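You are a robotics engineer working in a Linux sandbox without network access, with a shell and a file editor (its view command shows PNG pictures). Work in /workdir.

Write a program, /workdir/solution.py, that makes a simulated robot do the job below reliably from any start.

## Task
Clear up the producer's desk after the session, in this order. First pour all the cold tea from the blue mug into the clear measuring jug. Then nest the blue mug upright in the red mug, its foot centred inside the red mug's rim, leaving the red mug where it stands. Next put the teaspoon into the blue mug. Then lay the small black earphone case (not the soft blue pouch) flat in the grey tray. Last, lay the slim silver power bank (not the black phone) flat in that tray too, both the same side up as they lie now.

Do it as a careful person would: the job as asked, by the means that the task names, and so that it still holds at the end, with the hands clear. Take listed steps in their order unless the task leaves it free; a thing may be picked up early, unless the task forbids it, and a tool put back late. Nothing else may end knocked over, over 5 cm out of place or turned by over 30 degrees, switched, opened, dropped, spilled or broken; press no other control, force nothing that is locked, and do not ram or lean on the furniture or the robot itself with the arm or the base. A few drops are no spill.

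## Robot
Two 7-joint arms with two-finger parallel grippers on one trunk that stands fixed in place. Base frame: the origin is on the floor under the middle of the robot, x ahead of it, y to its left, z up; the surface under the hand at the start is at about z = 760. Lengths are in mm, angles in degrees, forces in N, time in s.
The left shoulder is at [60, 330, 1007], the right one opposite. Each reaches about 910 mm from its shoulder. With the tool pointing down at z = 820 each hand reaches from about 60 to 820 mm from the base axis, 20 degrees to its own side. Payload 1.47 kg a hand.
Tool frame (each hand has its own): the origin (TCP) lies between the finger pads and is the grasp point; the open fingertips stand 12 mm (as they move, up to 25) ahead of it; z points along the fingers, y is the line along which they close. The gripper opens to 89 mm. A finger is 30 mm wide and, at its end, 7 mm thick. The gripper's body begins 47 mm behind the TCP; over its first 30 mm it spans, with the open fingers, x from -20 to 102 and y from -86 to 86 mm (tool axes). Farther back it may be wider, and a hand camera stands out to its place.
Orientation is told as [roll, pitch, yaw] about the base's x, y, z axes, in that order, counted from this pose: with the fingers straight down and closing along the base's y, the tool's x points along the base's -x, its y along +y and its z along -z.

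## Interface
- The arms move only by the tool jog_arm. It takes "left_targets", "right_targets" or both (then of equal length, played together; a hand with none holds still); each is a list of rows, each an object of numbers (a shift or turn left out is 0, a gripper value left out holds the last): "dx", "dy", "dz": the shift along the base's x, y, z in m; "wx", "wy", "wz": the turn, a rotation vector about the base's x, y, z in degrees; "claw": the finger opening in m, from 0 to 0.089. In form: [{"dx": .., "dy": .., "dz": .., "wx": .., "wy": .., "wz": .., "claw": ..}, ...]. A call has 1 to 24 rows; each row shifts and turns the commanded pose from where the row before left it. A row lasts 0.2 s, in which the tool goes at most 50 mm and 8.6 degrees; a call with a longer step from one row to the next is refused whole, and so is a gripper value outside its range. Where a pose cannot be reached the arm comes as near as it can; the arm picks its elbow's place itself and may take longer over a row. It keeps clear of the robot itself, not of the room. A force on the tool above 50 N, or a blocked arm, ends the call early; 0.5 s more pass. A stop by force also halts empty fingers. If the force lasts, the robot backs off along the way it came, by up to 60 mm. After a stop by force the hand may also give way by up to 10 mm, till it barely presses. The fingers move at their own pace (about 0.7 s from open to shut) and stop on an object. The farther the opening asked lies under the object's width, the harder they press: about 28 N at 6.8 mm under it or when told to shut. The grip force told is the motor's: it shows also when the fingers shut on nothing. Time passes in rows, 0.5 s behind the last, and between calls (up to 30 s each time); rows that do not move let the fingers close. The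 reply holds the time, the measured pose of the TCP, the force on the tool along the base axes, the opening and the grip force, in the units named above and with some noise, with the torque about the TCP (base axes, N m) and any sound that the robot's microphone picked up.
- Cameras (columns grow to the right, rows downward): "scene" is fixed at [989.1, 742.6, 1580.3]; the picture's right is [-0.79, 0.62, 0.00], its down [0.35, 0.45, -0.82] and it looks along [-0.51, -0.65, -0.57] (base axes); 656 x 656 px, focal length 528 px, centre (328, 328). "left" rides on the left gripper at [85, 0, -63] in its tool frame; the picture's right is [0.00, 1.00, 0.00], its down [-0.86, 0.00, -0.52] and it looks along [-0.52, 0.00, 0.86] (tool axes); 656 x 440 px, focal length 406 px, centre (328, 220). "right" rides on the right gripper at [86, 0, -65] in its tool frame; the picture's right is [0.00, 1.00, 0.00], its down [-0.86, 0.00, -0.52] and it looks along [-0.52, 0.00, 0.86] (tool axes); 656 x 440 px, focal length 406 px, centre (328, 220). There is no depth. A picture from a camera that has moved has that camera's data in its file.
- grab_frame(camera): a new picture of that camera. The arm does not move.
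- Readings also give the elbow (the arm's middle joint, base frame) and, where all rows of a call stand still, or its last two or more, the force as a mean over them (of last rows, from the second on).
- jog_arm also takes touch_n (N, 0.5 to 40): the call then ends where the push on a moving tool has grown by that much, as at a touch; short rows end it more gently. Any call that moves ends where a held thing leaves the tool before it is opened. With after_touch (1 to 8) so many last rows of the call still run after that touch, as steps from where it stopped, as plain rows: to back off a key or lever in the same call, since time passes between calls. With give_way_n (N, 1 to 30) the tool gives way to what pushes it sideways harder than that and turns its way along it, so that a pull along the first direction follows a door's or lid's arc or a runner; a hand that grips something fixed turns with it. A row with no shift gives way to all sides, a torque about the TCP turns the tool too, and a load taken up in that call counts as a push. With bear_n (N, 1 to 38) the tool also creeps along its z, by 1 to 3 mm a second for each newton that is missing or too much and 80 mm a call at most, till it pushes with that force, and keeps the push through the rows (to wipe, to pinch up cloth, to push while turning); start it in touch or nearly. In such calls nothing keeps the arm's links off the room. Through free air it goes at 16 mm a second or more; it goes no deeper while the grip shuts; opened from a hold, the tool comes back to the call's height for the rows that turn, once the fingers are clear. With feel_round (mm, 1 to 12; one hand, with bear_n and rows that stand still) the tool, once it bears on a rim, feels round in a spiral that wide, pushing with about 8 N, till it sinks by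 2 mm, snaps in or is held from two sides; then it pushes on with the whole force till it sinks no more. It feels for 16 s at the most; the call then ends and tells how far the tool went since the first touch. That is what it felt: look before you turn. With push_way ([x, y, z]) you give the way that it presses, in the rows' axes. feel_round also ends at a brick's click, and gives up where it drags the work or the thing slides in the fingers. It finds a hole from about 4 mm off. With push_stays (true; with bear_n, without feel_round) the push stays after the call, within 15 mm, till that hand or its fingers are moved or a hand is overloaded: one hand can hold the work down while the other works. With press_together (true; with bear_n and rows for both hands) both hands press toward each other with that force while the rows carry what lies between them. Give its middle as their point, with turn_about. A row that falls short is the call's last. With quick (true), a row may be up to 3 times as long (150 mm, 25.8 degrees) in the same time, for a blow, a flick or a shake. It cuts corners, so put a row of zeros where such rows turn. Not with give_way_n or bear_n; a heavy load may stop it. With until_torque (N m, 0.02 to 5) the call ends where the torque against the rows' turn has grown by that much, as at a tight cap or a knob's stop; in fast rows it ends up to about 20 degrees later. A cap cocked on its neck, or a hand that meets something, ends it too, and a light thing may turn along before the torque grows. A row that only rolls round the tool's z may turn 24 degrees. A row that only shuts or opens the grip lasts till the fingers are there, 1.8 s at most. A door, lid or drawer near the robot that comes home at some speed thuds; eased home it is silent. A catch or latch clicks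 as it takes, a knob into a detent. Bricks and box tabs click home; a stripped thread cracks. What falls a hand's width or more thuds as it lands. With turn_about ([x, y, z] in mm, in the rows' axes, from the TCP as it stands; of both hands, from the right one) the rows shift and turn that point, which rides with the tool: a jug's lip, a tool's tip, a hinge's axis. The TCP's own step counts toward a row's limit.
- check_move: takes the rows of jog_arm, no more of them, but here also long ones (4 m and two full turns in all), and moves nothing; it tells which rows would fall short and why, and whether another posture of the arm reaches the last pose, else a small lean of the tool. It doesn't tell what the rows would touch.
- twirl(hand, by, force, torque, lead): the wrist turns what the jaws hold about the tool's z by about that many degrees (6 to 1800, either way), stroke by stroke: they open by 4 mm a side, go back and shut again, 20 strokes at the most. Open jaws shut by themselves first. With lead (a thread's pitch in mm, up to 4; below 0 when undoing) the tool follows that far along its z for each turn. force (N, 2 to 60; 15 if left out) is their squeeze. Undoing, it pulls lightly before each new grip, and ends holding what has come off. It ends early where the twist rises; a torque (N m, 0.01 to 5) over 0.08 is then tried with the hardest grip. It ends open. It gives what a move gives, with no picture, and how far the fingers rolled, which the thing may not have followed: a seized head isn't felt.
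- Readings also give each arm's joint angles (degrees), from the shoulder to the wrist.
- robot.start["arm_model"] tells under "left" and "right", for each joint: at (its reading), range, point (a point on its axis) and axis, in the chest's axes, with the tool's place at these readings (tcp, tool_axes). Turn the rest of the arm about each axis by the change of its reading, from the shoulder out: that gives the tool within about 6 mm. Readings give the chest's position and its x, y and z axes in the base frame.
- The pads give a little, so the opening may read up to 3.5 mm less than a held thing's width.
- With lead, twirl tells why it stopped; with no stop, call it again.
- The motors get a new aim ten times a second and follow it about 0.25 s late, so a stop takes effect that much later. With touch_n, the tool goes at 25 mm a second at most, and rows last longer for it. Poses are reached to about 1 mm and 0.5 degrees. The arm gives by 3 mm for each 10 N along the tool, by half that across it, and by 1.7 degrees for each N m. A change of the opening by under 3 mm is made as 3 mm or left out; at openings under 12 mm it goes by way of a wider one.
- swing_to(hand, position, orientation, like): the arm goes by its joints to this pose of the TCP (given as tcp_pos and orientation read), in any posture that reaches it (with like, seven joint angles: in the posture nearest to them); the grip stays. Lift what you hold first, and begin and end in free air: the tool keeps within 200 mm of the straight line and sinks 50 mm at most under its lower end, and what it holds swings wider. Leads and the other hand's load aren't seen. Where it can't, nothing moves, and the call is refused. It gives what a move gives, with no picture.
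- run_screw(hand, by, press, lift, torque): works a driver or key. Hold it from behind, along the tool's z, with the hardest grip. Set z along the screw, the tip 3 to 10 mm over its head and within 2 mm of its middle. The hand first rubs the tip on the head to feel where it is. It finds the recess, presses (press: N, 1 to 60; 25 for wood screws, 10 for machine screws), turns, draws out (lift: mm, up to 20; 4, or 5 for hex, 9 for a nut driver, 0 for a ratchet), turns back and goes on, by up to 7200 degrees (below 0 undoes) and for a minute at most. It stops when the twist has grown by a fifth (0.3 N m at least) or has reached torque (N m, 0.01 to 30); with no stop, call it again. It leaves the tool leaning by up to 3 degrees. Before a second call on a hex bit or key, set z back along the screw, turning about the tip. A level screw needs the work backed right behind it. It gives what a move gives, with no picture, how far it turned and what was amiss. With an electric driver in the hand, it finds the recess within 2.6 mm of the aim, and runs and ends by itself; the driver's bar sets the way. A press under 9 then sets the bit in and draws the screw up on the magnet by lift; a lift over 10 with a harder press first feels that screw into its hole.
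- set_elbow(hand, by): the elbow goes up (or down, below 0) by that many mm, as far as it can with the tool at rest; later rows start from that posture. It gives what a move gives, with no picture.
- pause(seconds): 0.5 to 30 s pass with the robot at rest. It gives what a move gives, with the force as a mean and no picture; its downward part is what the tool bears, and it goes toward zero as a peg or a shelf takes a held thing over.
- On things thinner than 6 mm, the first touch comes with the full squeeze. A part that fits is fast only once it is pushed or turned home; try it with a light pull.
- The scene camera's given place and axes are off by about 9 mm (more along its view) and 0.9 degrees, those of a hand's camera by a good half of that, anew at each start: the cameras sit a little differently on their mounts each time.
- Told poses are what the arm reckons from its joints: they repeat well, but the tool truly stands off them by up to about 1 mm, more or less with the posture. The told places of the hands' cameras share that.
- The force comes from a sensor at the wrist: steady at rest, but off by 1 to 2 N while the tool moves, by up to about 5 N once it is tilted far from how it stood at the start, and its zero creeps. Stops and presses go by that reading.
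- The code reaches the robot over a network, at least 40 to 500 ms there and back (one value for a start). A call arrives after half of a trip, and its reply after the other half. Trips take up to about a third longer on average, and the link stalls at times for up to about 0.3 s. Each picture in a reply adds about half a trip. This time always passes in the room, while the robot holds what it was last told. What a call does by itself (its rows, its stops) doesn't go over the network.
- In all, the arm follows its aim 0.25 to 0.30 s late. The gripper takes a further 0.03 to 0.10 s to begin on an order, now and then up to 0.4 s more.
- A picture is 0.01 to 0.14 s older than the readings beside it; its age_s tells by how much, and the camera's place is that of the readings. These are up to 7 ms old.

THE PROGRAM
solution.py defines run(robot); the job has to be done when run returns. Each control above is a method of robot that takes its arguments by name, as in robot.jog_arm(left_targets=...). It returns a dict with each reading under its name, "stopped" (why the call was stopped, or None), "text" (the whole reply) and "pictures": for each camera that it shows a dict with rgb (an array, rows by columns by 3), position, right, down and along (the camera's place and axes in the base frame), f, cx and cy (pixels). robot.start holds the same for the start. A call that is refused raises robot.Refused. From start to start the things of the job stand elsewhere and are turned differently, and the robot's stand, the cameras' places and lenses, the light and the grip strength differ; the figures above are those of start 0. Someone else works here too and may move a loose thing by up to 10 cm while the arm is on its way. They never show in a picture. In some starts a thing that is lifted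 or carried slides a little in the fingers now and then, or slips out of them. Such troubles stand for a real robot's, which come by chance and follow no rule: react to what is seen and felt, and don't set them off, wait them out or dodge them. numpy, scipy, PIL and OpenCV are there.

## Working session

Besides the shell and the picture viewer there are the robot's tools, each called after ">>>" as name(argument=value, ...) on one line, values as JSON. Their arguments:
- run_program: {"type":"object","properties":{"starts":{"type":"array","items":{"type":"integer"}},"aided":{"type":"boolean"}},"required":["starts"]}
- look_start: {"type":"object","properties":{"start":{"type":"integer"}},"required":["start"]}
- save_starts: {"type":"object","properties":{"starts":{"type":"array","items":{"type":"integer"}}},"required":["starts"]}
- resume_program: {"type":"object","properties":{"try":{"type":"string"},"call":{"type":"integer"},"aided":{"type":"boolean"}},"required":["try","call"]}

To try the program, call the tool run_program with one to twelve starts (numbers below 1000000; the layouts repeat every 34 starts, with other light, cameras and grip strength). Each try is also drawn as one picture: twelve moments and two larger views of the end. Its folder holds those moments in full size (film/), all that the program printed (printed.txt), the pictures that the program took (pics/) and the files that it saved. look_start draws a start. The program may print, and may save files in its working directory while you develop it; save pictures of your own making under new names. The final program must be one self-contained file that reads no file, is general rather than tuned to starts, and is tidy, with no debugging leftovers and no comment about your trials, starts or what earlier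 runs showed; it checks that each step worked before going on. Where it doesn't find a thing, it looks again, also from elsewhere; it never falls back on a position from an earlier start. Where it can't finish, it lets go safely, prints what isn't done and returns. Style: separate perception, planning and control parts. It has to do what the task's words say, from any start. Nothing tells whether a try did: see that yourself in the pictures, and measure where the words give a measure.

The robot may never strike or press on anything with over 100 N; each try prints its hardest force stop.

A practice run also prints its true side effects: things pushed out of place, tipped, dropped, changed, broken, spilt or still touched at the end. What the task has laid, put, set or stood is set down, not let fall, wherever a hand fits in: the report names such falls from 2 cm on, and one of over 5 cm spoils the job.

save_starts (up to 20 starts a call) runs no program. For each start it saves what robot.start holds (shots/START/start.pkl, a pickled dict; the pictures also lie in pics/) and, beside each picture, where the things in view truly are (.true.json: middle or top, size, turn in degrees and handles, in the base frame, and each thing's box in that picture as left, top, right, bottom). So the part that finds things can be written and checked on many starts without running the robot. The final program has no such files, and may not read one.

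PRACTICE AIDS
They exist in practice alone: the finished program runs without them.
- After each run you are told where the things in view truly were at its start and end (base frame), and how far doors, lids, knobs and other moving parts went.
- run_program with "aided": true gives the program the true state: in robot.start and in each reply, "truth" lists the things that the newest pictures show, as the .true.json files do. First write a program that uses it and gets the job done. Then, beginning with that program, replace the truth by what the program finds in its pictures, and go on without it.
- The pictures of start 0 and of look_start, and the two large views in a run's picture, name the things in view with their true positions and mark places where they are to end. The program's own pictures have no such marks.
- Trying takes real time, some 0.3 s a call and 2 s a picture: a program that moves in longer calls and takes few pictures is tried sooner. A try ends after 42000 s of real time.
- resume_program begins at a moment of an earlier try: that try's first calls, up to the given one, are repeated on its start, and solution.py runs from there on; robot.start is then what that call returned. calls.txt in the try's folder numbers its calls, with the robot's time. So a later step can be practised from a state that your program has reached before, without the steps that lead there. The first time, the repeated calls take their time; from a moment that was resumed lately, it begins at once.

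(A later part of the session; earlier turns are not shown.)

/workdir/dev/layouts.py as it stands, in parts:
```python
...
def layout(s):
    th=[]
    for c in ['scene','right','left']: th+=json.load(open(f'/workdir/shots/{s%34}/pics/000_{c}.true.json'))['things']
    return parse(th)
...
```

```bash
cd /workdir && cat dev/base.py dev/kin.py dev/layouts.py dev/show.py dev/mont.py; cat solution.py | head -150
```

```text
import numpy as np, pickle, cv2
from scipy.spatial.transform import Rotation as Rot
R0=np.diag([-1.,1,-1])
def ori(r,h): return Rot.from_euler('xyz',r[h+'_orientation'],degrees=True).as_matrix()@R0
def pose(yaw=0,tilt=0,roll=0):
    return Rot.from_euler('z',yaw,degrees=True).as_matrix()@Rot.from_euler('y',tilt,degrees=True).as_matrix()@Rot.from_euler('x',roll,degrees=True).as_matrix()@R0
class B:
    def __init__(s,robot):
        s.r=robot; s.last=robot.start; s.log=[]
    def p(s,h): return np.array(s.last[h+'_tcp_pos'],float)
    def R(s,h): return ori(s.last,h)
    def go(s,h,p,R=None,claw=None,v=45,w=8,verbose=True,**kw):
        p0,Ra=s.p(h),s.R(h)
        if R is None: R=Ra
        d=np.array(p,float)-p0; rv=Rot.from_matrix(R@Ra.T).as_rotvec(degrees=True)
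        n=int(max(1,np.ceil(np.linalg.norm(d)/v),np.ceil(np.linalg.norm(rv)/w)))
        row=dict(zip(['dx','dy','dz','wx','wy','wz'],map(float,list(d/n/1000)+list(rv/n))))
        if claw is not None: row['claw']=claw/1000
        while n>0:
            k=min(n,24); n-=k
            s.last=s.r.jog_arm(**{h+'_targets':[row]*k},**kw)
            if s.last['stopped']: break
        if verbose: print(h,'go',np.round(p,1),'->',s.last[h+'_tcp_pos'],s.last[h+'_orientation'],'J',s.last[h+'_joint angles'],'F',s.last[h+'_contact_force'],'gap',s.last[h+'_finger_gap'],s.last[h+'_finger_force'],'t',s.last['time_s'],s.last['stopped'],list(s.last.get('pictures',{})))
        return s.last
    def claw(s,h,w):
        s.last=s.r.jog_arm(**{h+'_targets':[{'claw':w/1000}]})
        print('claw',w,s.last[h+'_finger_gap'],s.last[h+'_finger_force'],s.last[h+'_contact_force'],s.last['time_s'])
    def snap(s,c,tag=''):
        r=s.r.grab_frame(camera=c)
        s.log.append(dict(tag=tag,cam=c,pic=r['pictures'][c],rd={k:v for k,v in s.last.items() if k not in('pictures',)},truth=r.get('truth')))
        return r
    def save(s,n='log.pkl'): pickle.dump(s.log,open(n,'wb'))
    def lookat(s,h,target,dist,R):
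        cam=np.array([85,0,-63.]); al=np.array([-.517,0,.856])
        return np.array(target,float)-R@(cam+al*dist)
def lean(az,tilt,roll=0): return pose(az+180,tilt,roll)
def rpy(R): return Rot.from_matrix(R@R0).as_euler('xyz',degrees=True)
def swing(b,h,p,R):
    k=Kin(b.r.start,h); p=np.array(p,float)
    a=np.degrees(np.arctan2(p[1]-k.pt[0][1],p[0]-k.pt[0][0]))*(1 if h=='right' else -1)
    pref=np.array([a,0,0,90,0,60,0.])
    q,e1,e2=k.ik(p,R,pref,pref)
    print('ik',np.round(q),round(e1,1),round(e2,1))
    try:
        b.last=b.r.swing_to(hand=h,position=[float(v) for v in p],orientation=[float(v) for v in rpy(R)],like=[float(v) for v in q])
    except b.r.Refused as e: print('refused',e); return
    print(h,'swing',np.round(p),'->',b.last[h+'_tcp_pos'],b.last[h+'_orientation'],'J',b.last[h+'_joint angles'],b.last['time_s'],b.last['stopped'])
def settle(b): b.last=b.r.pause(seconds=0.5)
def follow(b,h,poses,v=40,w=8,**kw):
    p0,Ra=b.p(h),b.R(h); rows=[]
    for p,R in poses:
        d=np.array(p,float)-p0; rv=Rot.from_matrix(R@Ra.T).as_rotvec(degrees=True)
        n=int(max(1,np.ceil(np.linalg.norm(d)/v),np.ceil(np.linalg.norm(rv)/w)))
        rows+=[dict(zip(['dx','dy','dz','wx','wy','wz'],map(float,list(d/n/1000)+list(rv/n))))]*n
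        p0,Ra=np.array(p,float),R
    for i in range(0,len(rows),24):
        b.last=b.r.jog_arm(**{h+'_targets':rows[i:i+24]},**kw)
        if b.last['stopped']: break
    print(h,'follow',np.round(p0,1),'->',b.last[h+'_tcp_pos'],b.last[h+'_orientation'],'J',b.last[h+'_joint angles'],'F',b.last[h+'_contact_force'],'t',b.last['time_s'],b.last['stopped'])
import numpy as np
from scipy.spatial.transform import Rotation as Rot
def rotm(axis,ang):
    x,y,z=axis; c,s=np.cos(ang),np.sin(ang); K=np.array([[0,-z,y],[z,0,-x],[-y,x,0]])
    return np.eye(3)+s*K+(1-c)*K@K
class Kin:
    def __init__(s,start,h):
        m=start['arm_model'][h]; o=np.array(start['chest position'])
        s.at=np.array(m['at']); s.rng=np.array(m['range']); s.pt=np.array(m['point'])+o
        s.ax=np.array(m['axis']); s.ax/=np.linalg.norm(s.ax,axis=1)[:,None]
        s.tcp=np.array(m['tcp'])+o; s.R=np.array(m['tool_axes']).T
    def fk(s,q):
        R=np.eye(3); t=np.zeros(3); P=[];A=[]
        for i in range(7):
            P.append(R@s.pt[i]+t); A.append(R@s.ax[i])
            Q=rotm(s.ax[i],np.radians(q[i]-s.at[i])); t=t+R@(s.pt[i]-Q@s.pt[i]); R=R@Q
        return R@s.tcp+t,R@s.R,np.array(P),np.array(A)
    def ik(s,p,R,q0,pref=None,it=100):
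        q=np.array(q0,float)
        for k in range(it):
            t,Q,P,A=s.fk(q)
            e=np.r_[(p-t)/300,Rot.from_matrix(R@Q.T).as_rotvec()]
            J=np.vstack([np.cross(A,t-P).T/300,A.T])
            Ji=J.T@np.linalg.inv(J@J.T+1e-3*np.eye(6))
            dq=Ji@e
            if pref is not None and k<it-20: dq+=0.2*(np.eye(7)-Ji@J)@np.radians(pref-q)
            dq*=min(1,0.3/max(np.abs(dq).max(),1e-9))
            q=np.clip(q+np.degrees(dq),s.rng[:,0]+2,s.rng[:,1]-2)
        return q,np.linalg.norm(e[:3])*300,np.degrees(np.linalg.norm(e[3:]))
import json,numpy as np
def parse(things):
    o={}; mugs=[]
    for t in things:
        n=t['name']; c=np.array(t.get('centre',t.get('top')),float); y=np.radians(t.get('yaw',0)); u=np.array([np.cos(y),np.sin(y)])
        if n=='mug':
            m=np.r_[c[:2]-19*u,y]
            if not any(np.allclose(m,k) for k in mugs): mugs.append(m)
        elif n=='measuring jug': o['jug']=np.r_[c[:2]-14*u,y]
        elif n=='teaspoon': o['spoon']=np.r_[c[:2],y]
        elif n=='earphone case': o['case']=np.r_[c[:2],y]
        elif n=='slim power bank': o['bank']=np.r_[c[:2],y]
        elif n=='drive tray': o['tray']=np.r_[c[:2],y]
    o['blue'],o['red']=mugs[:2]
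    return o
def layout(s):
    th=[]
    for c in ['scene','right','left']: th+=json.load(open(f'/workdir/shots/{s%34}/pics/000_{c}.true.json'))['things']
    return parse(th)
if __name__=='__main__':
  for s in range(34):
    o=layout(s); d=lambda k,h:np.linalg.norm(o[k][:2]-[60,330*h])
    az=lambda k,h:np.degrees(np.arctan2(*(o[k][:2]-[60,330*h])[::-1]))
    w=lambda a:(a+180)%360-180
    w2=lambda a:(a+90)%180-90
    print(s,'blue %.0f h%.0f'%(d('blue',-1),w(np.degrees(o['blue'][2])-az('blue',-1))),'jug %.0f'%d('jug',-1),'red R%.0f L%.0f'%(d('red',-1),d('red',1)),'spoon R%.0f L%.0f'%(d('spoon',-1),d('spoon',1)),'bank R%.0f(%.0f) L%.0f(%.0f)'%(d('bank',-1),w2(np.degrees(o['bank'][2])+90-az('bank',-1)),d('bank',1),w2(np.degrees(o['bank'][2])+90-az('bank',1))),'case L%.0f'%d('case',1),'b-j %.0f b-r %.0f j-r %.0f'%tuple(np.linalg.norm(o[a][:2]-o[b][:2]) for a,b in[('blue','jug'),('blue','red'),('jug','red')]))
import pickle,sys,numpy as np,cv2
sys.path.insert(0,'/workdir/dev')
from mont import mont
def show(log,idx,cols=3,gamma=1.0,out='dev/v.png',scale=1):
    ims=[]
    for i in idx:
        e=log[i]; im=e['pic']['rgb'][:,:,::-1].copy()
        if gamma!=1: im=(255*(im/255.)**gamma).astype(np.uint8)
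        if im.shape[0]!=440: 
            im=cv2.resize(im,(440,440),interpolation=cv2.INTER_AREA); im=np.pad(im,((0,0),(0,216),(0,0)))
        cv2.putText(im,f"{i} {e['tag']}",(5,20),0,0.6,(0,255,0),1)
        if scale!=1: im=cv2.resize(im,None,fx=scale,fy=scale,interpolation=cv2.INTER_AREA if scale<1 else cv2.INTER_CUBIC)
        ims.append(im)
    cv2.imwrite(out,mont(ims,cols))
if __name__=='__main__':
    log=pickle.load(open(sys.argv[1]+'/log.pkl','rb'))
    idx=eval(sys.argv[2]) if len(sys.argv)>2 else range(len(log))
    show(log,list(idx),int(sys.argv[3]) if len(sys.argv)>3 else 3,float(sys.argv[4]) if len(sys.argv)>4 else 1,scale=float(sys.argv[5]) if len(sys.argv)>5 else 1)
import pickle,numpy as np,cv2
def mont(ims,cols):
    h,w=ims[0].shape[:2]; rows=(len(ims)+cols-1)//cols
    M=np.zeros((rows*h,cols*w,3),np.uint8)
    for i,im in enumerate(ims): M[i//cols*h:i//cols*h+im.shape[0],i%cols*w:i%cols*w+im.shape[1]]=im
    return M
if __name__=='__main__':
  S=[pickle.load(open(f'shots/{s}/start.pkl','rb')) for s in range(34)]
  for c in ['scene','left','right']:
    n=6 if c=='scene' else 9
    for k in range(0,34,n):
        ims=[]
        for s in range(k,min(34,k+n)):
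            im=S[s]['pictures'][c]['rgb'][:,:,::-1].copy(); cv2.putText(im,str(s),(5,25),0,0.9,(0,255,0),2); ims.append(im)
        cv2.imwrite(f'dev/m_{c}_{k}.png',mont(ims,3))
import numpy as np
from scipy.spatial.transform import Rotation as Rot
def rotm(axis,ang):
    x,y,z=axis; c,s=np.cos(ang),np.sin(ang); K=np.array([[0,-z,y],[z,0,-x],[-y,x,0]])
    return np.eye(3)+s*K+(1-c)*K@K
class Kin:
    def __init__(s,start,h):
        m=start['arm_model'][h]; o=np.array(start['chest position'])
        s.at=np.array(m['at']); s.rng=np.array(m['range']); s.pt=np.array(m['point'])+o
        s.ax=np.array(m['axis']); s.ax/=np.linalg.norm(s.ax,axis=1)[:,None]
        s.tcp=np.array(m['tcp'])+o; s.R=np.array(m['tool_axes']).T
    def fk(s,q):
        R=np.eye(3); t=np.zeros(3); P=[];A=[]
        for i in range(7):
            P.append(R@s.pt[i]+t); A.append(R@s.ax[i])
            Q=rotm(s.ax[i],np.radians(q[i]-s.at[i])); t=t+R@(s.pt[i]-Q@s.pt[i]); R=R@Q
        return R@s.tcp+t,R@s.R,np.array(P),np.array(A)
    def ik(s,p,R,q0,pref=None,it=100):
        q=np.array(q0,float)
        for k in range(it):
            t,Q,P,A=s.fk(q)
            e=np.r_[(p-t)/300,Rot.from_matrix(R@Q.T).as_rotvec()]
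            J=np.vstack([np.cross(A,t-P).T/300,A.T])
            Ji=J.T@np.linalg.inv(J@J.T+1e-3*np.eye(6))
            dq=Ji@e
            if pref is not None and k<it-20: dq+=0.2*(np.eye(7)-Ji@J)@np.radians(pref-q)
            dq*=min(1,0.3/max(np.abs(dq).max(),1e-9))
            q=np.clip(q+np.degrees(dq),s.rng[:,0]+2,s.rng[:,1]-2)
        return q,np.linalg.norm(e[:3])*300,np.degrees(np.linalg.norm(e[3:]))
import numpy as np, pickle, cv2
from scipy.spatial.transform import Rotation as Rot
R0=np.diag([-1.,1,-1])
def ori(r,h): return Rot.from_euler('xyz',r[h+'_orientation'],degrees=True).as_matrix()@R0
def pose(yaw=0,tilt=0,roll=0):
    return Rot.from_euler('z',yaw,degrees=True).as_matrix()@Rot.from_euler('y',tilt,degrees=True).as_matrix()@Rot.from_euler('x',roll,degrees=True).as_matrix()@R0
class B:
    def __init__(s,robot):
        s.r=robot; s.last=robot.start; s.log=[]
    def p(s,h): return np.array(s.last[h+'_tcp_pos'],float)
    def R(s,h): return ori(s.last,h)
    def go(s,h,p,R=None,claw=None,v=45,w=8,verbose=True,**kw):
        p0,Ra=s.p(h),s.R(h)
        if R is None: R=Ra
        d=np.array(p,float)-p0; rv=Rot.from_matrix(R@Ra.T).as_rotvec(degrees=True)
        n=int(max(1,np.ceil(np.linalg.norm(d)/v),np.ceil(np.linalg.norm(rv)/w)))
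        row=dict(zip(['dx','dy','dz','wx','wy','wz'],map(float,list(d/n/1000)+list(rv/n))))
        if claw is not None: row['claw']=claw/1000
        while n>0:
            k=min(n,24); n-=k
            s.last=s.r.jog_arm(**{h+'_targets':[row]*k},**kw)
            if s.last['stopped']: break
        if verbose: print(h,'go',np.round(p,1),'->',s.last[h+'_tcp_pos'],s.last[h+'_orientation'],'J',s.last[h+'_joint angles'],'F',s.last[h+'_contact_force'],'gap',s.last[h+'_finger_gap'],s.last[h+'_finger_force'],'t',s.last['time_s'],s.last['stopped'],list(s.last.get('pictures',{})))
        return s.last
    def claw(s,h,w):
        s.last=s.r.jog_arm(**{h+'_targets':[{'claw':w/1000}]})
        print('claw',w,s.last[h+'_finger_gap'],s.last[h+'_finger_force'],s.last[h+'_contact_force'],s.last['time_s'])
    def snap(s,c,tag=''):
        r=s.r.grab_frame(camera=c)
        s.log.append(dict(tag=tag,cam=c,pic=r['pictures'][c],rd={k:v for k,v in s.last.items() if k not in('pictures',)},truth=r.get('truth')))
        return r
    def save(s,n='log.pkl'): pickle.dump(s.log,open(n,'wb'))
    def lookat(s,h,target,dist,R):
        cam=np.array([85,0,-63.]); al=np.array([-.517,0,.856])
        return np.array(target,float)-R@(cam+al*dist)
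def lean(az,tilt,roll=0): return pose(az+180,tilt,roll)
def rpy(R): return Rot.from_matrix(R@R0).as_euler('xyz',degrees=True)
def swing(b,h,p,R):
    k=Kin(b.r.start,h); p=np.array(p,float)
    a=np.degrees(np.arctan2(p[1]-k.pt[0][1],p[0]-k.pt[0][0]))*(1 if h=='right' else -1)
    pref=np.array([a,0,0,90,0,60,0.])
    q,e1,e2=k.ik(p,R,pref,pref)
    print('ik',np.round(q),round(e1,1),round(e2,1))
    try:
        b.last=b.r.swing_to(hand=h,position=[float(v) for v in p],orientation=[float(v) for v in rpy(R)],like=[float(v) for v in q])
    except b.r.Refused as e: print('refused',e); return
    print(h,'swing',np.round(p),'->',b.last[h+'_tcp_pos'],b.last[h+'_orientation'],'J',b.last[h+'_joint angles'],b.last['time_s'],b.last['stopped'])
def settle(b): b.last=b.r.pause(seconds=0.5)
def follow(b,h,poses,v=40,w=8,**kw):
    p0,Ra=b.p(h),b.R(h); rows=[]
    for p,R in poses:
        d=np.array(p,float)-p0; rv=Rot.from_matrix(R@Ra.T).as_rotvec(degrees=True)
        n=int(max(1,np.ceil(np.linalg.norm(d)/v),np.ceil(np.linalg.norm(rv)/w)))
        rows+=[dict(zip(['dx','dy','dz','wx','wy','wz'],map(float,list(d/n/1000)+list(rv/n))))]*n
        p0,Ra=np.array(p,float),R
    for i in range(0,len(rows),24):
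        b.last=b.r.jog_arm(**{h+'_targets':rows[i:i+24]},**kw)
        if b.last['stopped']: break
    print(h,'follow',np.round(p0,1),'->',b.last[h+'_tcp_pos'],b.last[h+'_orientation'],'J',b.last[h+'_joint angles'],'F',b.last[h+'_contact_force'],'t',b.last['time_s'],b.last['stopped'])
def U(a): return np.array([np.cos(np.radians(a)),np.sin(np.radians(a)),0])
def run(robot):
    b=B(robot); Z=np.array([0,0,1.])
    b.log.append(dict(tag='start',cam='right',pic=robot.start['pictures']['right'],rd={},truth=None))
    b.go('left',[300,560,1150])
    def look(tag,t,d,R,sw=True):
        p=b.lookat('right',t,d,R)
        if sw:
            b.go('right',b.p('right')*[1,1,0]+Z*1040,verbose=False)
            swing(b,'right',[min(p[0],600),p[1],1040],R)
        b.go('right',p,R); settle(b); b.snap('right',tag)
    look('spoon',[528,-143,767],190,pose(15,-35))
    look('spoon',[528,-143,767],190,lean(15,31))
    look('spoon',[528,-143,767],190,lean(105,31))
    look('red',[710,-73,855],170,lean(20,31))
    look('red',[710,-73,855],280,lean(20,31),False)
    look('red',[710,-73,820],220,lean(20,70),False)
    look('blue',[427,-357,855],170,lean(60,31))
    look('blue',[427,-357,855],170,lean(-70,31))
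    look('blue',[427,-357,820],230,pose(-29,-25))
    look('jug',[700,-445,860],280,lean(-10,31))
    look('jug',[700,-445,840],290,lean(-63,75))
    look('tray',[480,80,785],280,lean(0,31))
    look('tray',[480,80,785],280,lean(60,60),False)
    look('bank',[613,70,770],180,lean(77,31))
    b.go('right',b.p('right')*[1,1,0]+Z*1040,verbose=False)
    b.save()
```

View /workdir/start0/pics/000_scene.png

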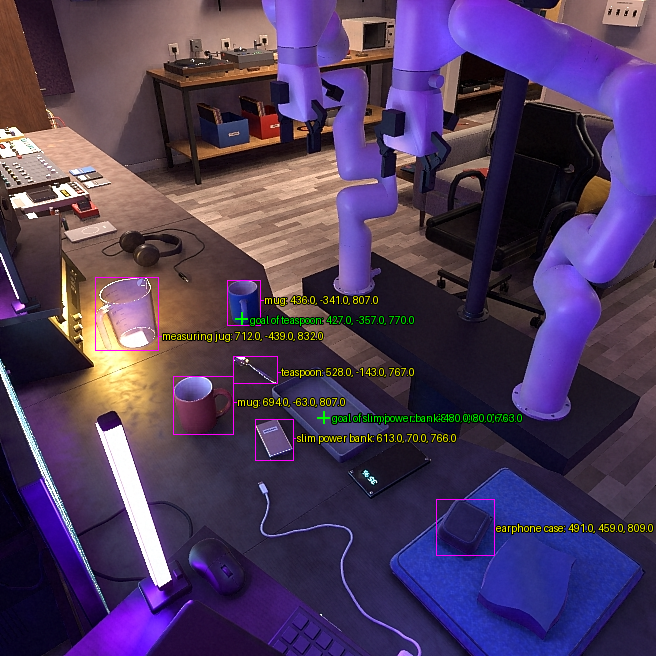

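```bash
cd /workdir && python dev/show.py runs/008_start0 "range(0,15)" 3 0.7 && cat dev/pourgeo.py dev/meas.py; cat shots/0/pics/000_right.true.json | head -c 2500
```

```text
import sys; sys.path.insert(0,'dev')
from kin import *; from base import *
np.set_printoptions(precision=0,suppress=True,linewidth=150)
def hand(g):
    S=[]
    for s in(-1,1):
        for x in(-10,0,10):
            for z in(11,1,-9,-19): S.append([x,s*(g/2+5),z,6.5])
        for x in (-5,5):
            S+= [[x,s*(g/2+12),-28,10],[x,s*(g/2+22),-40,11],[x,s*(g/2+30),-53,12],[x,s*(g/2+16),-68,13]]
        S+=[[0,s*28,-78,22],[0,s*22,-105,32],[88,s*8,-72,21]]
    S+=[[0,0,-78,22],[55,0,-92,15],[0,0,-135,42],[0,0,-170,46],[0,0,-210,48],[0,0,-250,55]]
    return np.array(S,float)
H=hand(78)
ang=np.radians(np.arange(0,360,15))
mug=np.array([[33*np.cos(a),33*np.sin(a),z,6] for a in ang for z in np.linspace(-6,-89,9)])
for al in(30,40,50,60):
  for lam in(0,20,30,45,60,75,90):
    R=lean(0,al); hp=H[:,:3]@R.T+[0,0,-23]
    P=np.vstack([hp,mug[:,:3]]); r=np.r_[H[:,3],mug[:,3]]
    d=np.array([np.cos(np.radians(lam)),np.sin(np.radians(lam)),0]); L=38*d; hs=[];sc=[]
    for phi in(30,45,60,75,90,100,110):
        M=rotm(np.cross([0,0,1],d),np.radians(phi)); Q=(P-L)@M.T
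        rho=np.linalg.norm((Q-15*d)[:,:2],axis=1)
        gap=np.abs(rho-60); m=gap<r+8
        hs.append(np.max(-Q[m,2]+np.sqrt((r[m]+8)**2-gap[m]**2)))
        st=np.array([[*(d[:2]*200*t),-4900*t*t] for t in np.linspace(0,.12,15)])
        sc.append(np.min(np.linalg.norm(Q[:len(H),None]-st,axis=2)-H[:,3:]))
    z=M@R[:,2]
    print(al,lam,'h',np.array(hs),'stream %.0f'%min(sc[1:]),'perp lean %.0f'%np.degrees(np.arcsin(np.sin(np.radians(al))*np.sin(np.radians(lam)))),'end tilt %.0f'%np.degrees(np.arccos(-z[2])))
exec(open('src/p1_geometry.py').read())
import pickle,sys
sys.path.insert(0,'dev')
from mont import mont
np.set_printoptions(precision=2,suppress=True,linewidth=150)
L=pickle.load(open('runs/008_start0/log.pkl','rb'))
def cam(p,m):
    T=np.eye(4); T[:3,:3]=np.c_[p['right'],p['down'],p['along']]; T[:3,3]=p['position']
    return T@shift(m[:3])@turn(m[3:])
def proj(p,m,P):
    q=apply(inverse(cam(p,m)),P); return q[:,:2]/q[:,2:]*p['f']+[p['cx']-.5,p['cy']-.5]
def edges(p,m,c,r,z,reach,sign=-1):
    a=np.arange(0,360,4.); P=heading(a)*r+[c[0],c[1],z]; uv=proj(p,m,P); n=proj(p,m,P+heading(a))-uv
    t=proj(p,m,P+heading(a+90))-uv; t/=np.linalg.norm(t,axis=1)[:,None]; nn=np.c_[t[:,1],-t[:,0]]; nn*=np.sign((nn*n).sum(1))[:,None]
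    s=np.arange(-reach,reach+.01,.25); xy=(uv[:,None]+nn[:,None]*s[None,:,None]).astype(np.float32)
    g=cv2.remap(p['rgb'][:,:,1].astype(np.float32),xy[...,0],xy[...,1],cv2.INTER_LINEAR)
    d=sign*gaussian_filter1d(g,3,axis=1,order=1); k=d.argmax(1); ok=(d.max(1)>.3)&(uv[:,0]>5)&(uv[:,0]<650)&(uv[:,1]>5)&(uv[:,1]<435)
    return a[ok],(uv+nn*s[k][:,None])[ok],nn[ok]
obs=[(4,0),(5,0),(6,0),(0,0),(7,1),(8,1),(9,1),(0,1)]
x=np.r_[np.zeros(6),710.3,-72.8,426.8,-357.6,37.3,37.3]
for reach in(22,10,5,3,3):
    E=[edges(L[i]['pic'],x[:6],x[6+2*k:8+2*k],x[10+k],854.7,reach if i else min(reach,8)) for i,k in obs]
    def res(x,each=False):
        r=[((proj(L[i]['pic'],x[:6],heading(a)*x[10+k]+[*x[6+2*k:8+2*k],854.7])-uv)*n).sum(1) for (i,k),(a,uv,n) in zip(obs,E)]
        return r if each else np.concatenate(r)
    x=least_squares(res,x,loss='cauchy',f_scale=reach/4).x
print(x,[round(float(np.median(abs(r))),2) for r in res(x,True)]); m=x[:6]; np.save('dev/mount0.npy',m)
def plan(p,T,w,h,k):
    u,v=np.meshgrid(np.arange(-w*k,w*k)/k,np.arange(h*k,-h*k,-1)/k); uv=proj(p,m,apply(T,np.c_[u.ravel(),v.ravel(),0*u.ravel()])).reshape(*u.shape,2).astype(np.float32)
    im=cv2.remap(p['rgb'][:,:,::-1],uv[...,0],uv[...,1],cv2.INTER_CUBIC); im=(255*(im/255.)**.7).astype(np.uint8); o=im.copy()
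    for a in range(-200,201,10):
        c=(0,255,0) if a%50 else (0,255,255)
        cv2.line(o,(int((w+a)*k),0),(int((w+a)*k),9999),c); cv2.line(o,(0,int((h-a)*k)),(9999,int((h-a)*k)),c)
    return cv2.addWeighted(im,.75,o,.25,0)
S=standing([528,-143,760],-75); V=turn(90*X)
J=standing([700,-445,760],27); Rm=standing([*x[6:8],760],149); Bm=standing([*x[8:10],760],61)
a=np.vstack([plan(L[1]['pic'],S@V,80,20,8),plan(L[2]['pic'],S@shift(7*UP),80,20,8)])
b=np.hstack([plan(L[10]['pic'],J@shift(145*UP),107,80,3),plan(L[11]['pic'],J@shift(75*UP)@V,107,80,3)])[:,:1280]
c=np.hstack([plan(L[10]['pic'],J@shift(3*UP),53,53,4),plan(L[4]['pic'],Rm@shift(7*UP),53,53,4),plan(L[9]['pic'],Bm@shift([30,0,50])@V,54,53,4)])
cv2.imwrite('dev/v.png',np.vstack([a,b,c]))
{"time_s": 0.0, "things": [{"name": "mug", "centre": [436.0, -341.0, 807.0], "size": [116.0, 78.0, 95.0], "yaw": 61.0, "tilt": 0, "foot_top_z": [760.0, 855.0], "handles": [[461.0, -294.0, 815.0]], "box": [156, 86, 254, 168]}, {"name": "measuring jug", "centre": [712.0, -439.0, 832.0], "size": [173.0, 120.0, 145.0], "yaw": 27.0, "tilt": 0, "foot_top_z": [760.0, 905.0], "handles": [[784.0, -403.0, 840.0]], "box": [107, 244, 213, 363]}, {"name": "mug", "centre": [694.0, -63.0, 807.0], "size": [116.0, 78.0, 95.0], "yaw": 149.0, "tilt": 0, "foot_top_z": [760.0, 855.0], "handles": [[648.0, -35.0, 815.0]], "box": [374, 257, 433, 330]}, {"name": "teaspoon", "centre": [528.0, -143.0, 767.0], "size": [140.0, 29.0, 14.0], "yaw": -75.0, "tilt": 0, "foot_top_z": [760.0, 774.0], "handles": [[523.0, -124.0, 767.0]], "box": [315, 168, 406, 198]}, {"name": "earphone case", "centre": [491.0, 459.0, 809.0], "size": [66.0, 85.0, 30.0], "yaw": -74.0, "tilt": 0, "foot_top_z": [794.0, 824.0]}, {"name": "drive tray", "top": [480.0, 80.0, 763.0], "size":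 [238.0, 118.0], "yaw": -90.0}, {"name": "slim power bank", "centre": [613.0, 70.0, 766.0], "size": [50.0, 95.0, 12.0], "yaw": 167.0, "tilt": 0, "foot_top_z": [760.0, 772.0], "box": [456, 210, 524, 248]}]}
```

View /workdir/dev/v.png

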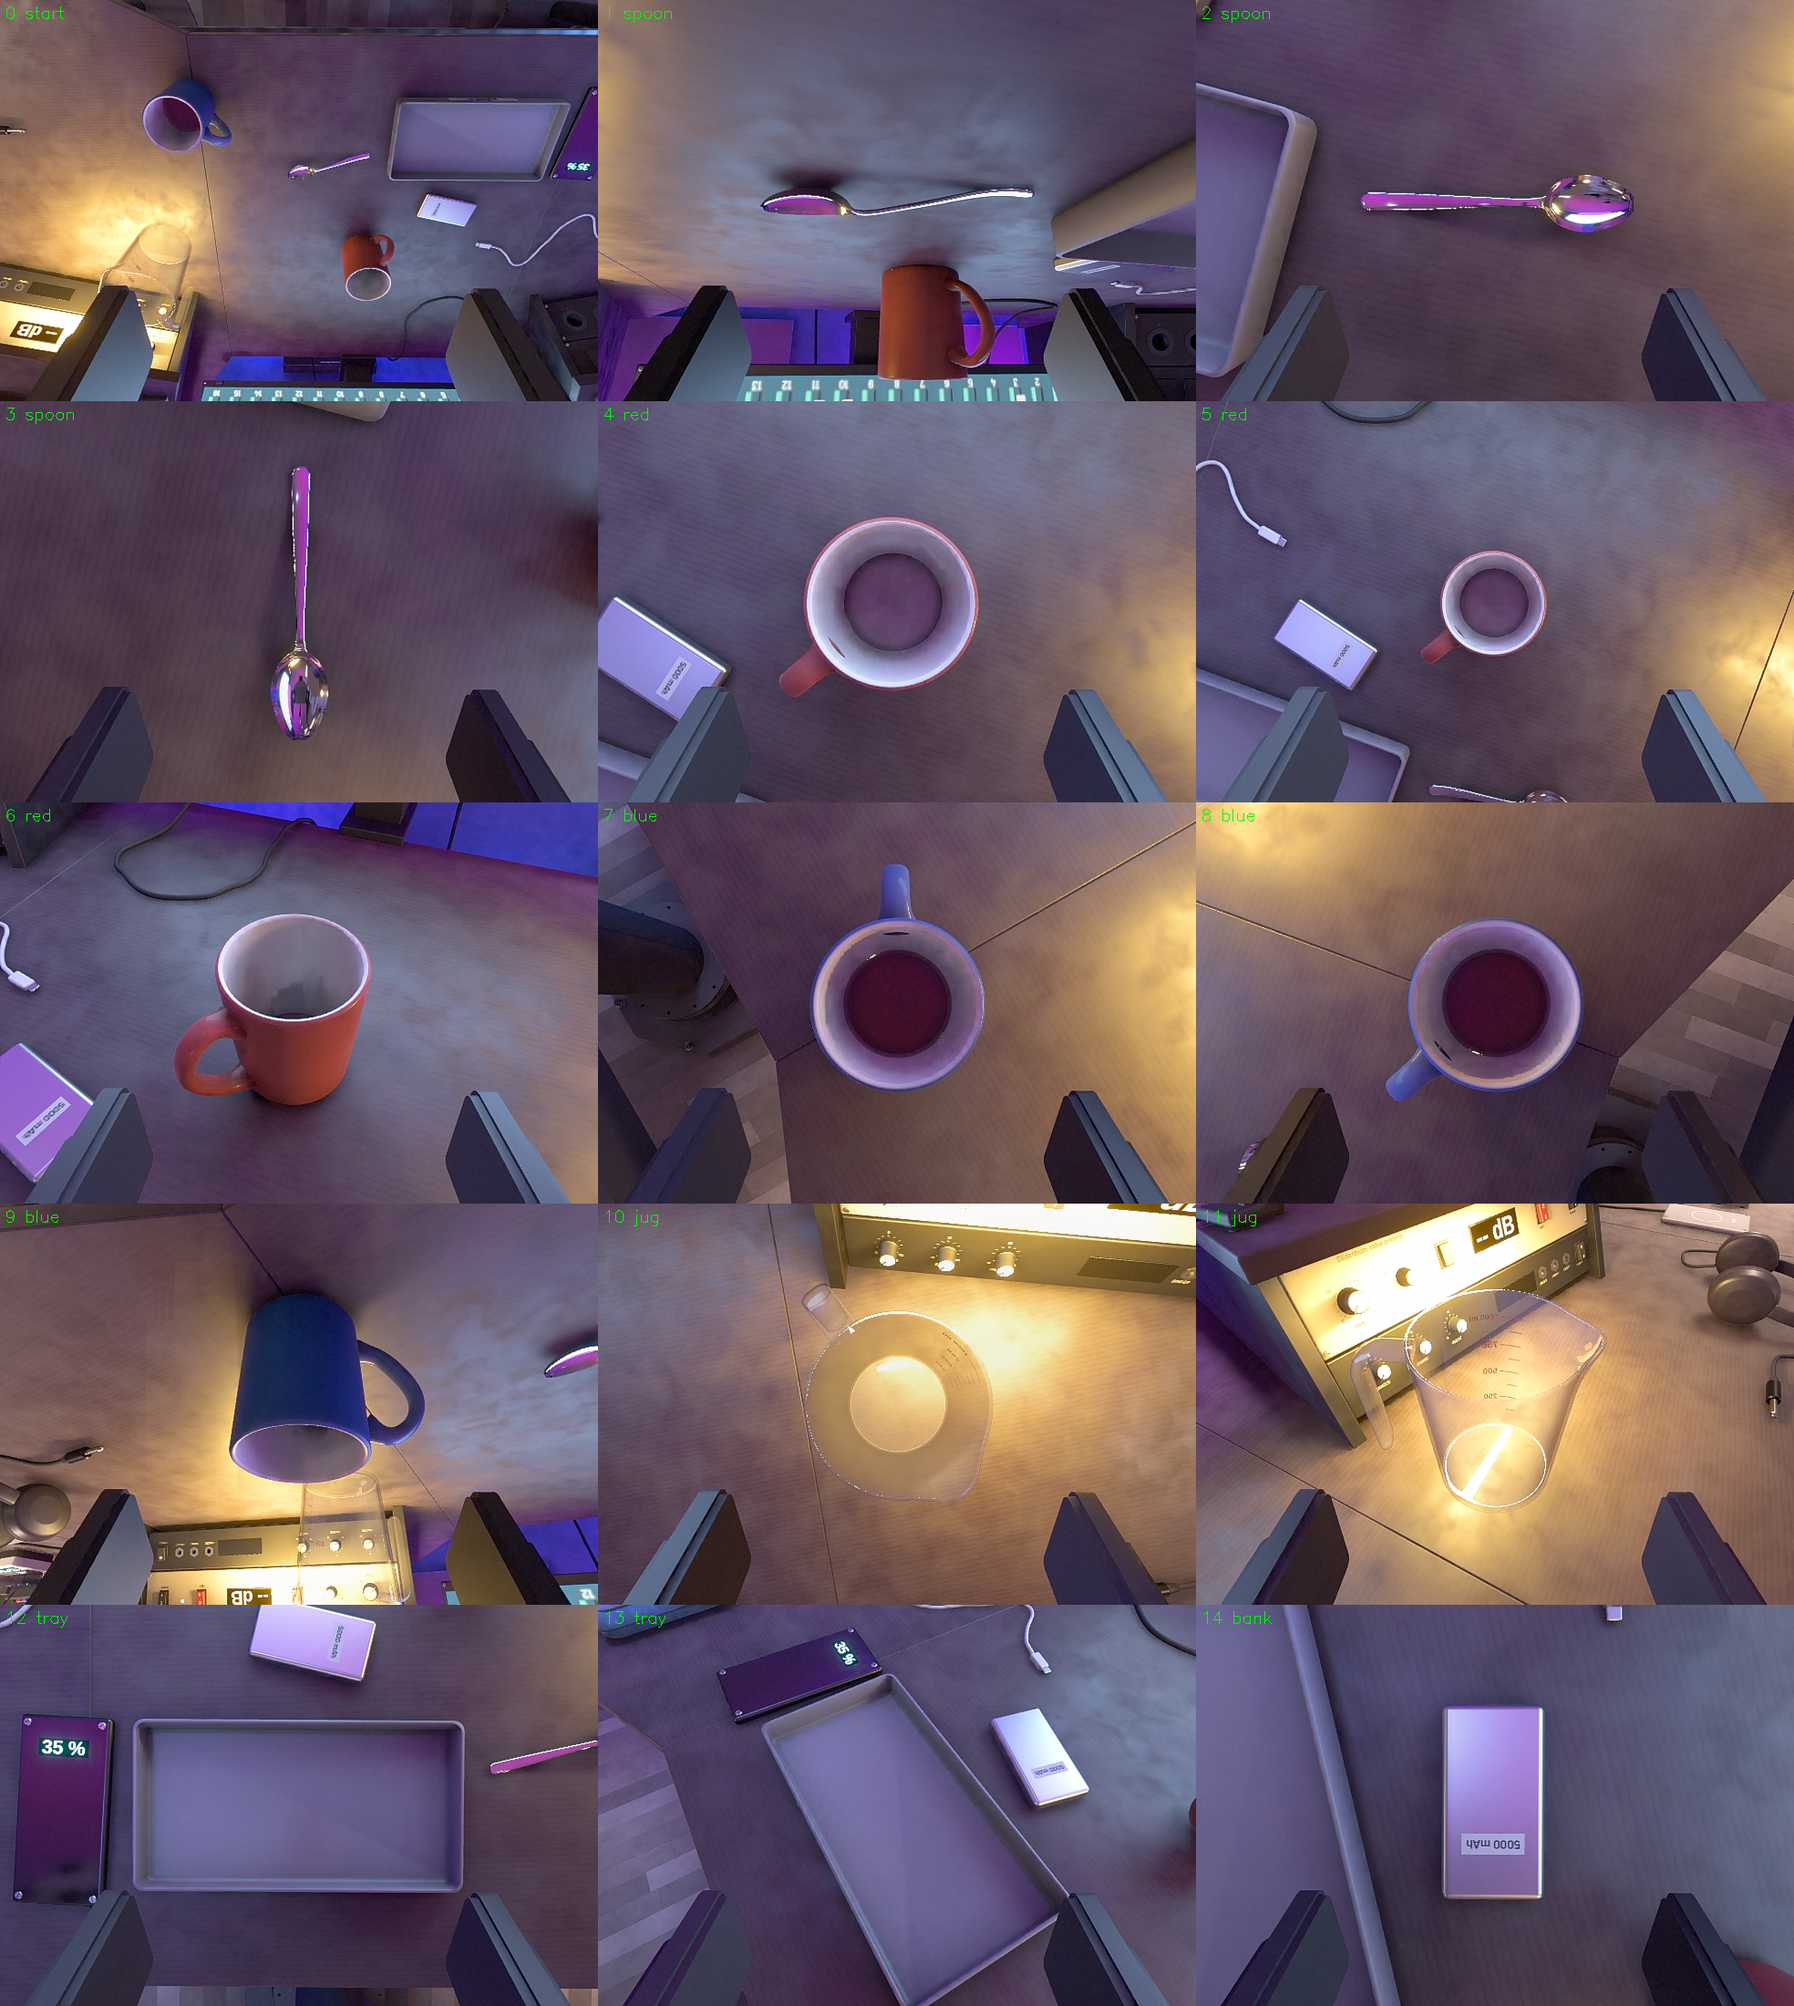

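```bash
cd /workdir && python - <<'E'
import sys; sys.path.insert(0,'dev')
from layouts import *
for s in range(34):
    o=layout(s); print(s,' '.join('%s(%.0f,%.0f,%.0f)'%(k[:4],*o[k][:2],np.degrees(o[k][2])) for k in ['blue','jug','red','spoon','case','bank','tray']))
E
cat runs/007_start0/printed.txt | cut -c1-330 | tail -50
```

```text
0 blue(427,-358,61) jug(700,-445,27) red(710,-73,149) spoo(528,-143,-75) case(491,459,-74) bank(613,70,167) tray(480,80,-90)
1 blue(412,-465,119) jug(660,-572,141) red(773,-141,-83) spoo(483,-230,173) case(415,358,-87) bank(777,34,93) tray(480,-20,-90)
2 blue(414,-291,-55) jug(482,-547,2) red(735,-107,175) spoo(433,-189,-168) case(442,354,107) bank(743,43,177) tray(430,-20,-90)
3 blue(376,-439,-4) jug(731,-434,155) red(659,-261,85) spoo(451,-311,-131) case(472,361,-112) bank(623,-93,8) tray(480,-20,-90)
4 blue(467,-378,59) jug(689,-242,-96) red(632,-55,-85) spoo(301,-80,-80) case(312,460,-13) bank(700,102,-3) tray(430,80,-90)
5 blue(527,-380,126) jug(715,-313,62) red(520,-138,-71) spoo(387,-159,42) case(429,469,-9) bank(713,-53,-148) tray(480,80,-90)
6 blue(387,-294,-136) jug(573,-377,-78) red(591,-96,168) spoo(382,-183,-155) case(387,454,-152) bank(571,62,121) tray(430,80,-90)
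7 blue(511,-394,-89) jug(676,-346,-113) red(708,-70,-58) spoo(461,-103,170) case(407,458,-45) bank(680,63,170) tray(530,80,-90)
8 blue(478,-485,-5) jug(581,-320,176) red(726,-287,-79) spoo(378,-305,-124) case(353,419,-94) bank(737,-95,110) tray(480,-20,-90)
9 blue(559,-246,-98) jug(726,-509,-94) red(731,-266,-97) spoo(452,-313,109) case(396,414,-172) bank(681,43,82) tray(530,30,-90)
10 blue(434,-489,-54) jug(678,-379,138) red(634,-153,139) spoo(343,-266,178) case(329,369,103) bank(645,-32,-96) tray(430,-20,-90)
11 blue(415,-402,99) jug(676,-422,-74) red(590,-94,-11) spoo(335,-77,177) case(393,456,-139) bank(750,99,-179) tray(430,80,-90)
12 blue(428,-311,123) jug(727,-446,7) red(624,-91,-108) spoo(380,-133,26) case(444,458,-150) bank(693,52,146) tray(480,80,-90)
13 blue(454,-392,150) jug(759,-582,77) red(666,-267,139) spoo(450,-250,0) case(342,483,-9) bank(721,-88,-77) tray(480,-70,-90)
14 blue(379,-423,176) jug(689,-446,71) red(663,91,-98) spoo(375,-85,7) case(287,542,-178) bank(719,-91,16) tray(430,80,-90)
15 blue(438,-484,55) jug(713,-355,-180) red(466,-307,24) spoo(626,-107,-89) case(365,418,-160) bank(752,-114,-77) tray(480,-20,-90)
16 blue(453,-319,-95) jug(599,-364,-22) red(693,-4,65) spoo(317,-211,-59) case(297,407,180) bank(565,70,83) tray(430,30,-90)
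17 blue(505,-233,73) jug(716,-375,-8) red(755,-19,-148) spoo(488,-61,-19) case(369,621,4) bank(764,134,-8) tray(480,130,-90)
18 blue(462,-321,-96) jug(784,-387,-145) red(791,89,-96) spoo(448,-170,-19) case(567,462,112) bank(776,-126,160) tray(530,80,-90)
19 blue(516,-422,-86) jug(677,-484,-75) red(678,-321,35) spoo(533,-222,-62) case(357,441,53) bank(785,-10,-16) tray(480,30,-90)
20 blue(574,-400,101) jug(748,-396,-5) red(677,-271,1) spoo(414,-355,-76) case(439,314,22) bank(777,-154,-29) tray(530,-70,-90)
21 blue(399,-399,-136) jug(648,-559,70) red(651,-339,-52) spoo(446,-301,168) case(312,354,163) bank(625,-93,131) tray(430,-70,-90)
22 blue(418,-472,100) jug(635,-405,89) red(698,-101,-132) spoo(528,-310,77) case(351,393,-27) bank(609,-4,88) tray(480,-20,-90)
23 blue(456,-346,86) jug(603,-312,21) red(615,-129,-146) spoo(357,-346,-73) case(506,353,62) bank(562,-4,-140) tray(430,-20,-90)
24 blue(449,-257,-72) jug(749,-373,-98) red(752,-125,97) spoo(402,-161,4) case(350,445,-149) bank(642,-21,88) tray(480,30,-90)
25 blue(597,-325,-116) jug(741,-279,77) red(767,-75,-2) spoo(460,-70,96) case(471,434,-173) bank(761,28,-118) tray(580,30,-90)
26 blue(450,-149,-90) jug(456,-343,-115) red(567,-160,86) spoo(323,-81,-88) case(333,511,-108) bank(684,37,144) tray(430,130,-90)
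27 blue(445,-355,-79) jug(617,-388,-102) red(669,-152,-51) spoo(388,-173,125) case(382,464,-86) bank(609,67,127) tray(430,80,-90)
28 blue(439,-396,-128) jug(607,-306,-91) red(584,-74,-167) spoo(439,-248,-87) case(470,522,-78) bank(702,28,-38) tray(430,130,-90)
29 blue(465,-405,-160) jug(649,-558,-136) red(580,-99,-90) spoo(333,-155,21) case(324,404,-4) bank(691,-75,51) tray(430,30,-90)
30 blue(406,-323,-44) jug(616,-417,24) red(572,-86,-86) spoo(318,-37,86) case(337,446,-7) bank(723,67,82) tray(430,80,-90)
31 blue(497,-331,104) jug(705,-291,160) red(722,-117,-4) spoo(398,-290,-90) case(346,461,159) bank(597,-90,-19) tray(480,-20,-90)
32 blue(361,-330,-1) jug(636,-468,82) red(685,-37,-164) spoo(535,-276,-117) case(316,512,14) bank(558,56,-81) tray(430,80,-90)
33 blue(512,-454,132) jug(687,-476,-100) red(778,-225,154) spoo(458,-219,4) case(533,348,-111) bank(758,-16,-80) tray(530,-20,-90)
right go [513.8 -89.9 900. ] -> [513.9, -89.4, 900.1] [-0.2, 0.0, -74.9] J [26.9, 12.4, 1.1, 112.9, -0.3, 54.8, -77.0] F [0.1, -0.3, -0.3] gap 34.8 0.1 t 133.6 None []
right go [513.8 -89.9 830. ] -> [514.3, -89.8, 829.9] [-0.1, 0.0, -74.9] J [26.5, 18.7, 1.5, 117.0, -0.6, 44.5, -76.7] F [-0.1, 0.1, -0.2] gap 34.8 0.1 t 136.3 None []
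right go [513.8 -89.9 787. ] -> [512.9, -89.8, 786.6] [-0.1, 0.0, -75.4] J [26.4, 23.4, 1.5, 118.4, -0.9, 38.3, -76.0] F [-0.2, 0.5, -0.2] gap 34.8 0.0 t 140.2 None []
claw 0 0.0 21.9 [0.1, 0.3, 3.2] 142.9
    teaspoon [529.0, -143.0, 767.0] -72.0 2 [759.0, 775.0]
right go [513.8 -89.9 830. ] -> [513.5, -90.1, 808.1] [0.0, 0.0, -74.9] J [26.1, 20.9, 1.8, 118.0, -1.0, 41.1, -76.5] F [-0.5, 0.2, 0.1] gap 0.0 22.6 t 144.3 stopped in row 3 (right hand): the held thing left the tool; the commanded pose is now the measured one []
    teaspoon [529.0, -143.0, 767.0] -71.0 5 [759.0, 775.0]
[-0.1, 0.17, -0.27]
right go [ 513.8  -89.9 1050. ] -> [513.6, -89.9, 1049.0] [-0.1, 0.0, -75.0] J [24.7, 6.7, 3.4, 95.3, -0.4, 78.1, -76.8] F [-0.2, 0.3, -0.7] gap 0.0 23.2 t 147.6 None []
right go [ 706.5  -74.3 1103.1] -> [707.2, -74.7, 1105.2] [0.9, 75.0, -157.2] J [44.3, 16.2, -23.0, 94.2, 161.4, 4.4, -155.6] F [-0.4, 0.4, -0.1] gap 0.0 22.5 t 151.3 None []
    teaspoon [529.0, -143.0, 767.0] -71.0 5 [759.0, 775.0]
ik [ 22.  -5.   1. 122.  53.  26. 112.] 0.0 0.0
left swing [ 586.   75. 1081.] -> [585.8, 75.9, 1081.5] [0.1, -50.1, -50.2] J [22.7, -5.1, -0.2, 121.9, 53.0, 26.3, 111.5] 155.2 None
right go [ 706.5  -74.3 1003.1] -> [706.2, -74.9, 1003.2] [-0.3, 75.1, -158.5] J [65.2, 27.3, -47.4, 105.3, 164.8, 21.3, -146.7] F [0.4, 0.5, 0.1] gap 0.0 22.8 t 161.4 None []
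right go [706.5 -74.3 968.1] -> [706.8, -74.9, 967.6] [-0.3, 75.1, -158.0] J [64.6, 31.1, -47.0, 107.3, 166.9, 26.4, -146.7] F [-0.3, 0.1, -0.1] gap 0.0 23.1 t 166.9 None []
    teaspoon [529.0, -143.0, 767.0] -71.0 5 [759.0, 775.0]
claw 30 30.0 0.0 [-0.2, 0.4, -0.3] 170.1
    teaspoon [529.0, -143.0, 767.0] -71.0 5 [759.0, 775.0]
right go [ 653.1  -96.6 1003.2] -> [652.8, -96.1, 1002.2] [-0.2, 75.0, -158.0] J [87.8, 23.8, -68.9, 119.6, 163.8, 26.2, -144.3] F [-0.2, 0.5, 0.1] gap 30.0 0.0 t 172.3 None []
right go [ 625.9 -107.  1090. ] -> [627.0, -107.3, 1089.9] [-0.2, 45.4, -158.4] J [108.9, 32.6, -98.6, 114.9, 64.0, 34.6, -42.8] F [-0.2, 0.5, -0.5] gap 88.8 0.1 t 175.3 None []
    mug [716.0, -55.0, 899.0] 68.0 1 [851.0, 947.0]
    mug [694.0, -63.0, 807.0] 149.0 0 [760.0, 855.0]
    teaspoon [529.0, -143.0, 767.0] -71.0 5 [759.0, 775.0]
right go [ 450 -350 1100] -> [449.4, -349.4, 1100.2] [0.0, 30.9, -179.8] J [124.0, 53.4, -145.4, 138.7, 45.7, 64.2, -38.6] F [-0.5, 0.3, 0.2] gap 88.8 0.1 t 178.8 None []
left go [ 450  300 1150] -> [450.9, 298.1, 1149.8] [0.1, -50.1, -50.2] J [6.3, -39.0, -16.7, 136.4, 37.3, 58.3, 106.8] F [-0.5, 0.1, 0.2] gap 88.8 0.0 t 181.6 None []
ik [-17.  -3.  -0. 123.  -0.  60.  -1.] 0.0 0.0
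left swing [491. 459. 950.] -> [491.4, 458.7, 950.2] [0.0, -0.1, -164.1] J [-14.6, -2.5, -2.1, 122.6, -0.1, 60.0, -0.6] 184.6 None
left go [491. 459. 860.] -> [491.0, 459.2, 860.5] [0.0, -0.1, -163.9] J [-14.4, 4.9, -2.3, 130.0, 0.3, 45.2, -0.9] F [-0.5, -0.1, 0.0] gap 84.0 0.1 t 187.5 None []
left go [491. 459. 817.] -> [491.1, 459.4, 816.3] [0.0, -0.1, -164.0] J [-14.4, 10.1, -2.3, 132.0, 0.7, 37.9, -1.2] F [-0.5, -0.4, -0.3] gap 84.0 0.1 t 191.4 None []
claw 60 66.0 22.0 [-0.4, 0.2, -0.1] 193.3
left go [491. 459. 900.] -> [490.7, 459.3, 900.5] [-0.1, 0.1, -164.0] J [-14.1, 0.8, -2.6, 127.6, -0.1, 51.5, -0.6] F [-0.4, 0.0, -0.3] gap 66.0 21.9 t 195.4 None []
[-0.55, -0.1, -0.63]
left go [480. 135. 900.] -> [480.0, 134.6, 899.7] [0.1, -0.1, 89.7] J [8.1, 3.6, 17.1, 124.5, -1.4, 52.2, -64.2] F [-0.6, -0.1, -0.7] gap 66.0 21.5 t 201.2 None []
left go [480. 135. 795.] -> [479.1, 135.9, 794.8] [0.0, 0.0, 90.1] J [9.2, 15.3, 15.6, 130.1, -7.0, 35.3, -59.9] F [-0.8, 0.3, -0.7] gap 66.0 21.9 t 204.7 None []
left go [480. 135. 775.] -> [480.7, 134.9, 786.2] [-0.1, 0.1, 90.2] J [6.3, 17.0, 18.3, 129.9, -9.3, 34.1, -58.2] F [-0.7, -0.2, 0.3] gap 66.0 22.4 t 207.0 stopped in row 8 (left hand): the force on the tool changed by as much as was asked; the commanded pose now lies on the row's line, as far along as the tool got []
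claw 78 78.0 0.0 [-0.4, -0.4, 0.1] 208.3
left go [480. 135. 900.] -> [479.2, 134.9, 900.1] [0.0, 0.1, 89.7] J [4.3, 3.4, 20.8, 124.8, -1.5, 52.0, -64.3] F [-0.6, -0.2, 0.1] gap 78.0 0.0 t 210.2 None []
    earphone case [481.0, 135.0, 779.0] -180.0 0 [764.0, 794.0]
left go [613.  70. 900.] -> [613.6, 69.8, 900.2] [0.2, -0.3, 76.9] J [9.8, 32.4, 20.2, 85.5, -12.1, 64.5, -70.7] F [-0.5, -0.4, 0.0] gap 72.0 0.0 t 213.3 None []
left go [613.  70. 830.] -> [612.4, 70.8, 830.6] [0.0, 0.2, 77.0] J [9.8, 36.8, 19.2, 90.6, -13.6, 54.9, -69.7] F [-0.7, -0.1, -0.5] gap 72.0 0.0 t 214.6 None []
left go [613.  70. 784.] -> [613.6, 69.6, 782.4] [0.1, 0.2, 77.0] J [10.6, 41.4, 18.0, 91.3, -15.3, 49.7, -68.7] F [-0.4, 0.3, 0.3] gap 72.0 0.0 t 218.8 None []
claw 43 50.0 27.3 [-0.3, 0.1, 2.6] 220.4
left go [613.  70. 880.] -> [611.9, 70.6, 878.7] [0.0, -0.3, 77.0] J [9.6, 33.2, 20.1, 87.9, -12.7, 61.2, -70.2] F [-0.6, -0.2, -1.5] gap 50.0 27.5 t 222.8 None []
[-0.73, 0.04, -1.35]
left go [480.  25. 880.] -> [479.8, 23.3, 880.5] [0.2, 0.0, 90.2] J [14.6, 16.2, 23.0, 112.7, -7.8, 52.7, -48.2] F [-0.3, -0.1, -1.6] gap 50.0 27.7 t 226.6 None []
left go [480.  25. 797.] -> [479.5, 26.0, 796.3] [0.0, 0.1, 90.1] J [16.2, 24.5, 20.6, 116.9, -12.8, 40.6, -45.1] F [-0.9, -0.2, -1.2] gap 50.0 27.4 t 228.5 None []
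left go [480.  25. 775.] -> [479.9, 24.9, 787.8] [0.0, 0.3, 90.2] J [16.5, 25.6, 20.3, 116.9, -13.3, 39.5, -44.6] F [-0.8, -0.3, 0.0] gap 50.0 27.8 t 231.1 stopped in row 10 (left hand): the force on the tool changed by as much as was asked; the commanded pose now lies on the row's line, as far along as the tool got []
claw 64 64.4 0.0 [-0.7, -0.2, -0.1] 233.0
left go [480.  25. 950.] -> [479.4, 24.7, 950.3] [0.2, 0.0, 89.6] J [13.6, 11.1, 24.1, 107.1, -4.9, 62.9, -50.8] F [-0.4, -0.2, -0.4] gap 64.4 0.1 t 235.5 None []
    slim power bank [480.0, 25.0, 770.0] 180.0 0 [764.0, 776.0]
```

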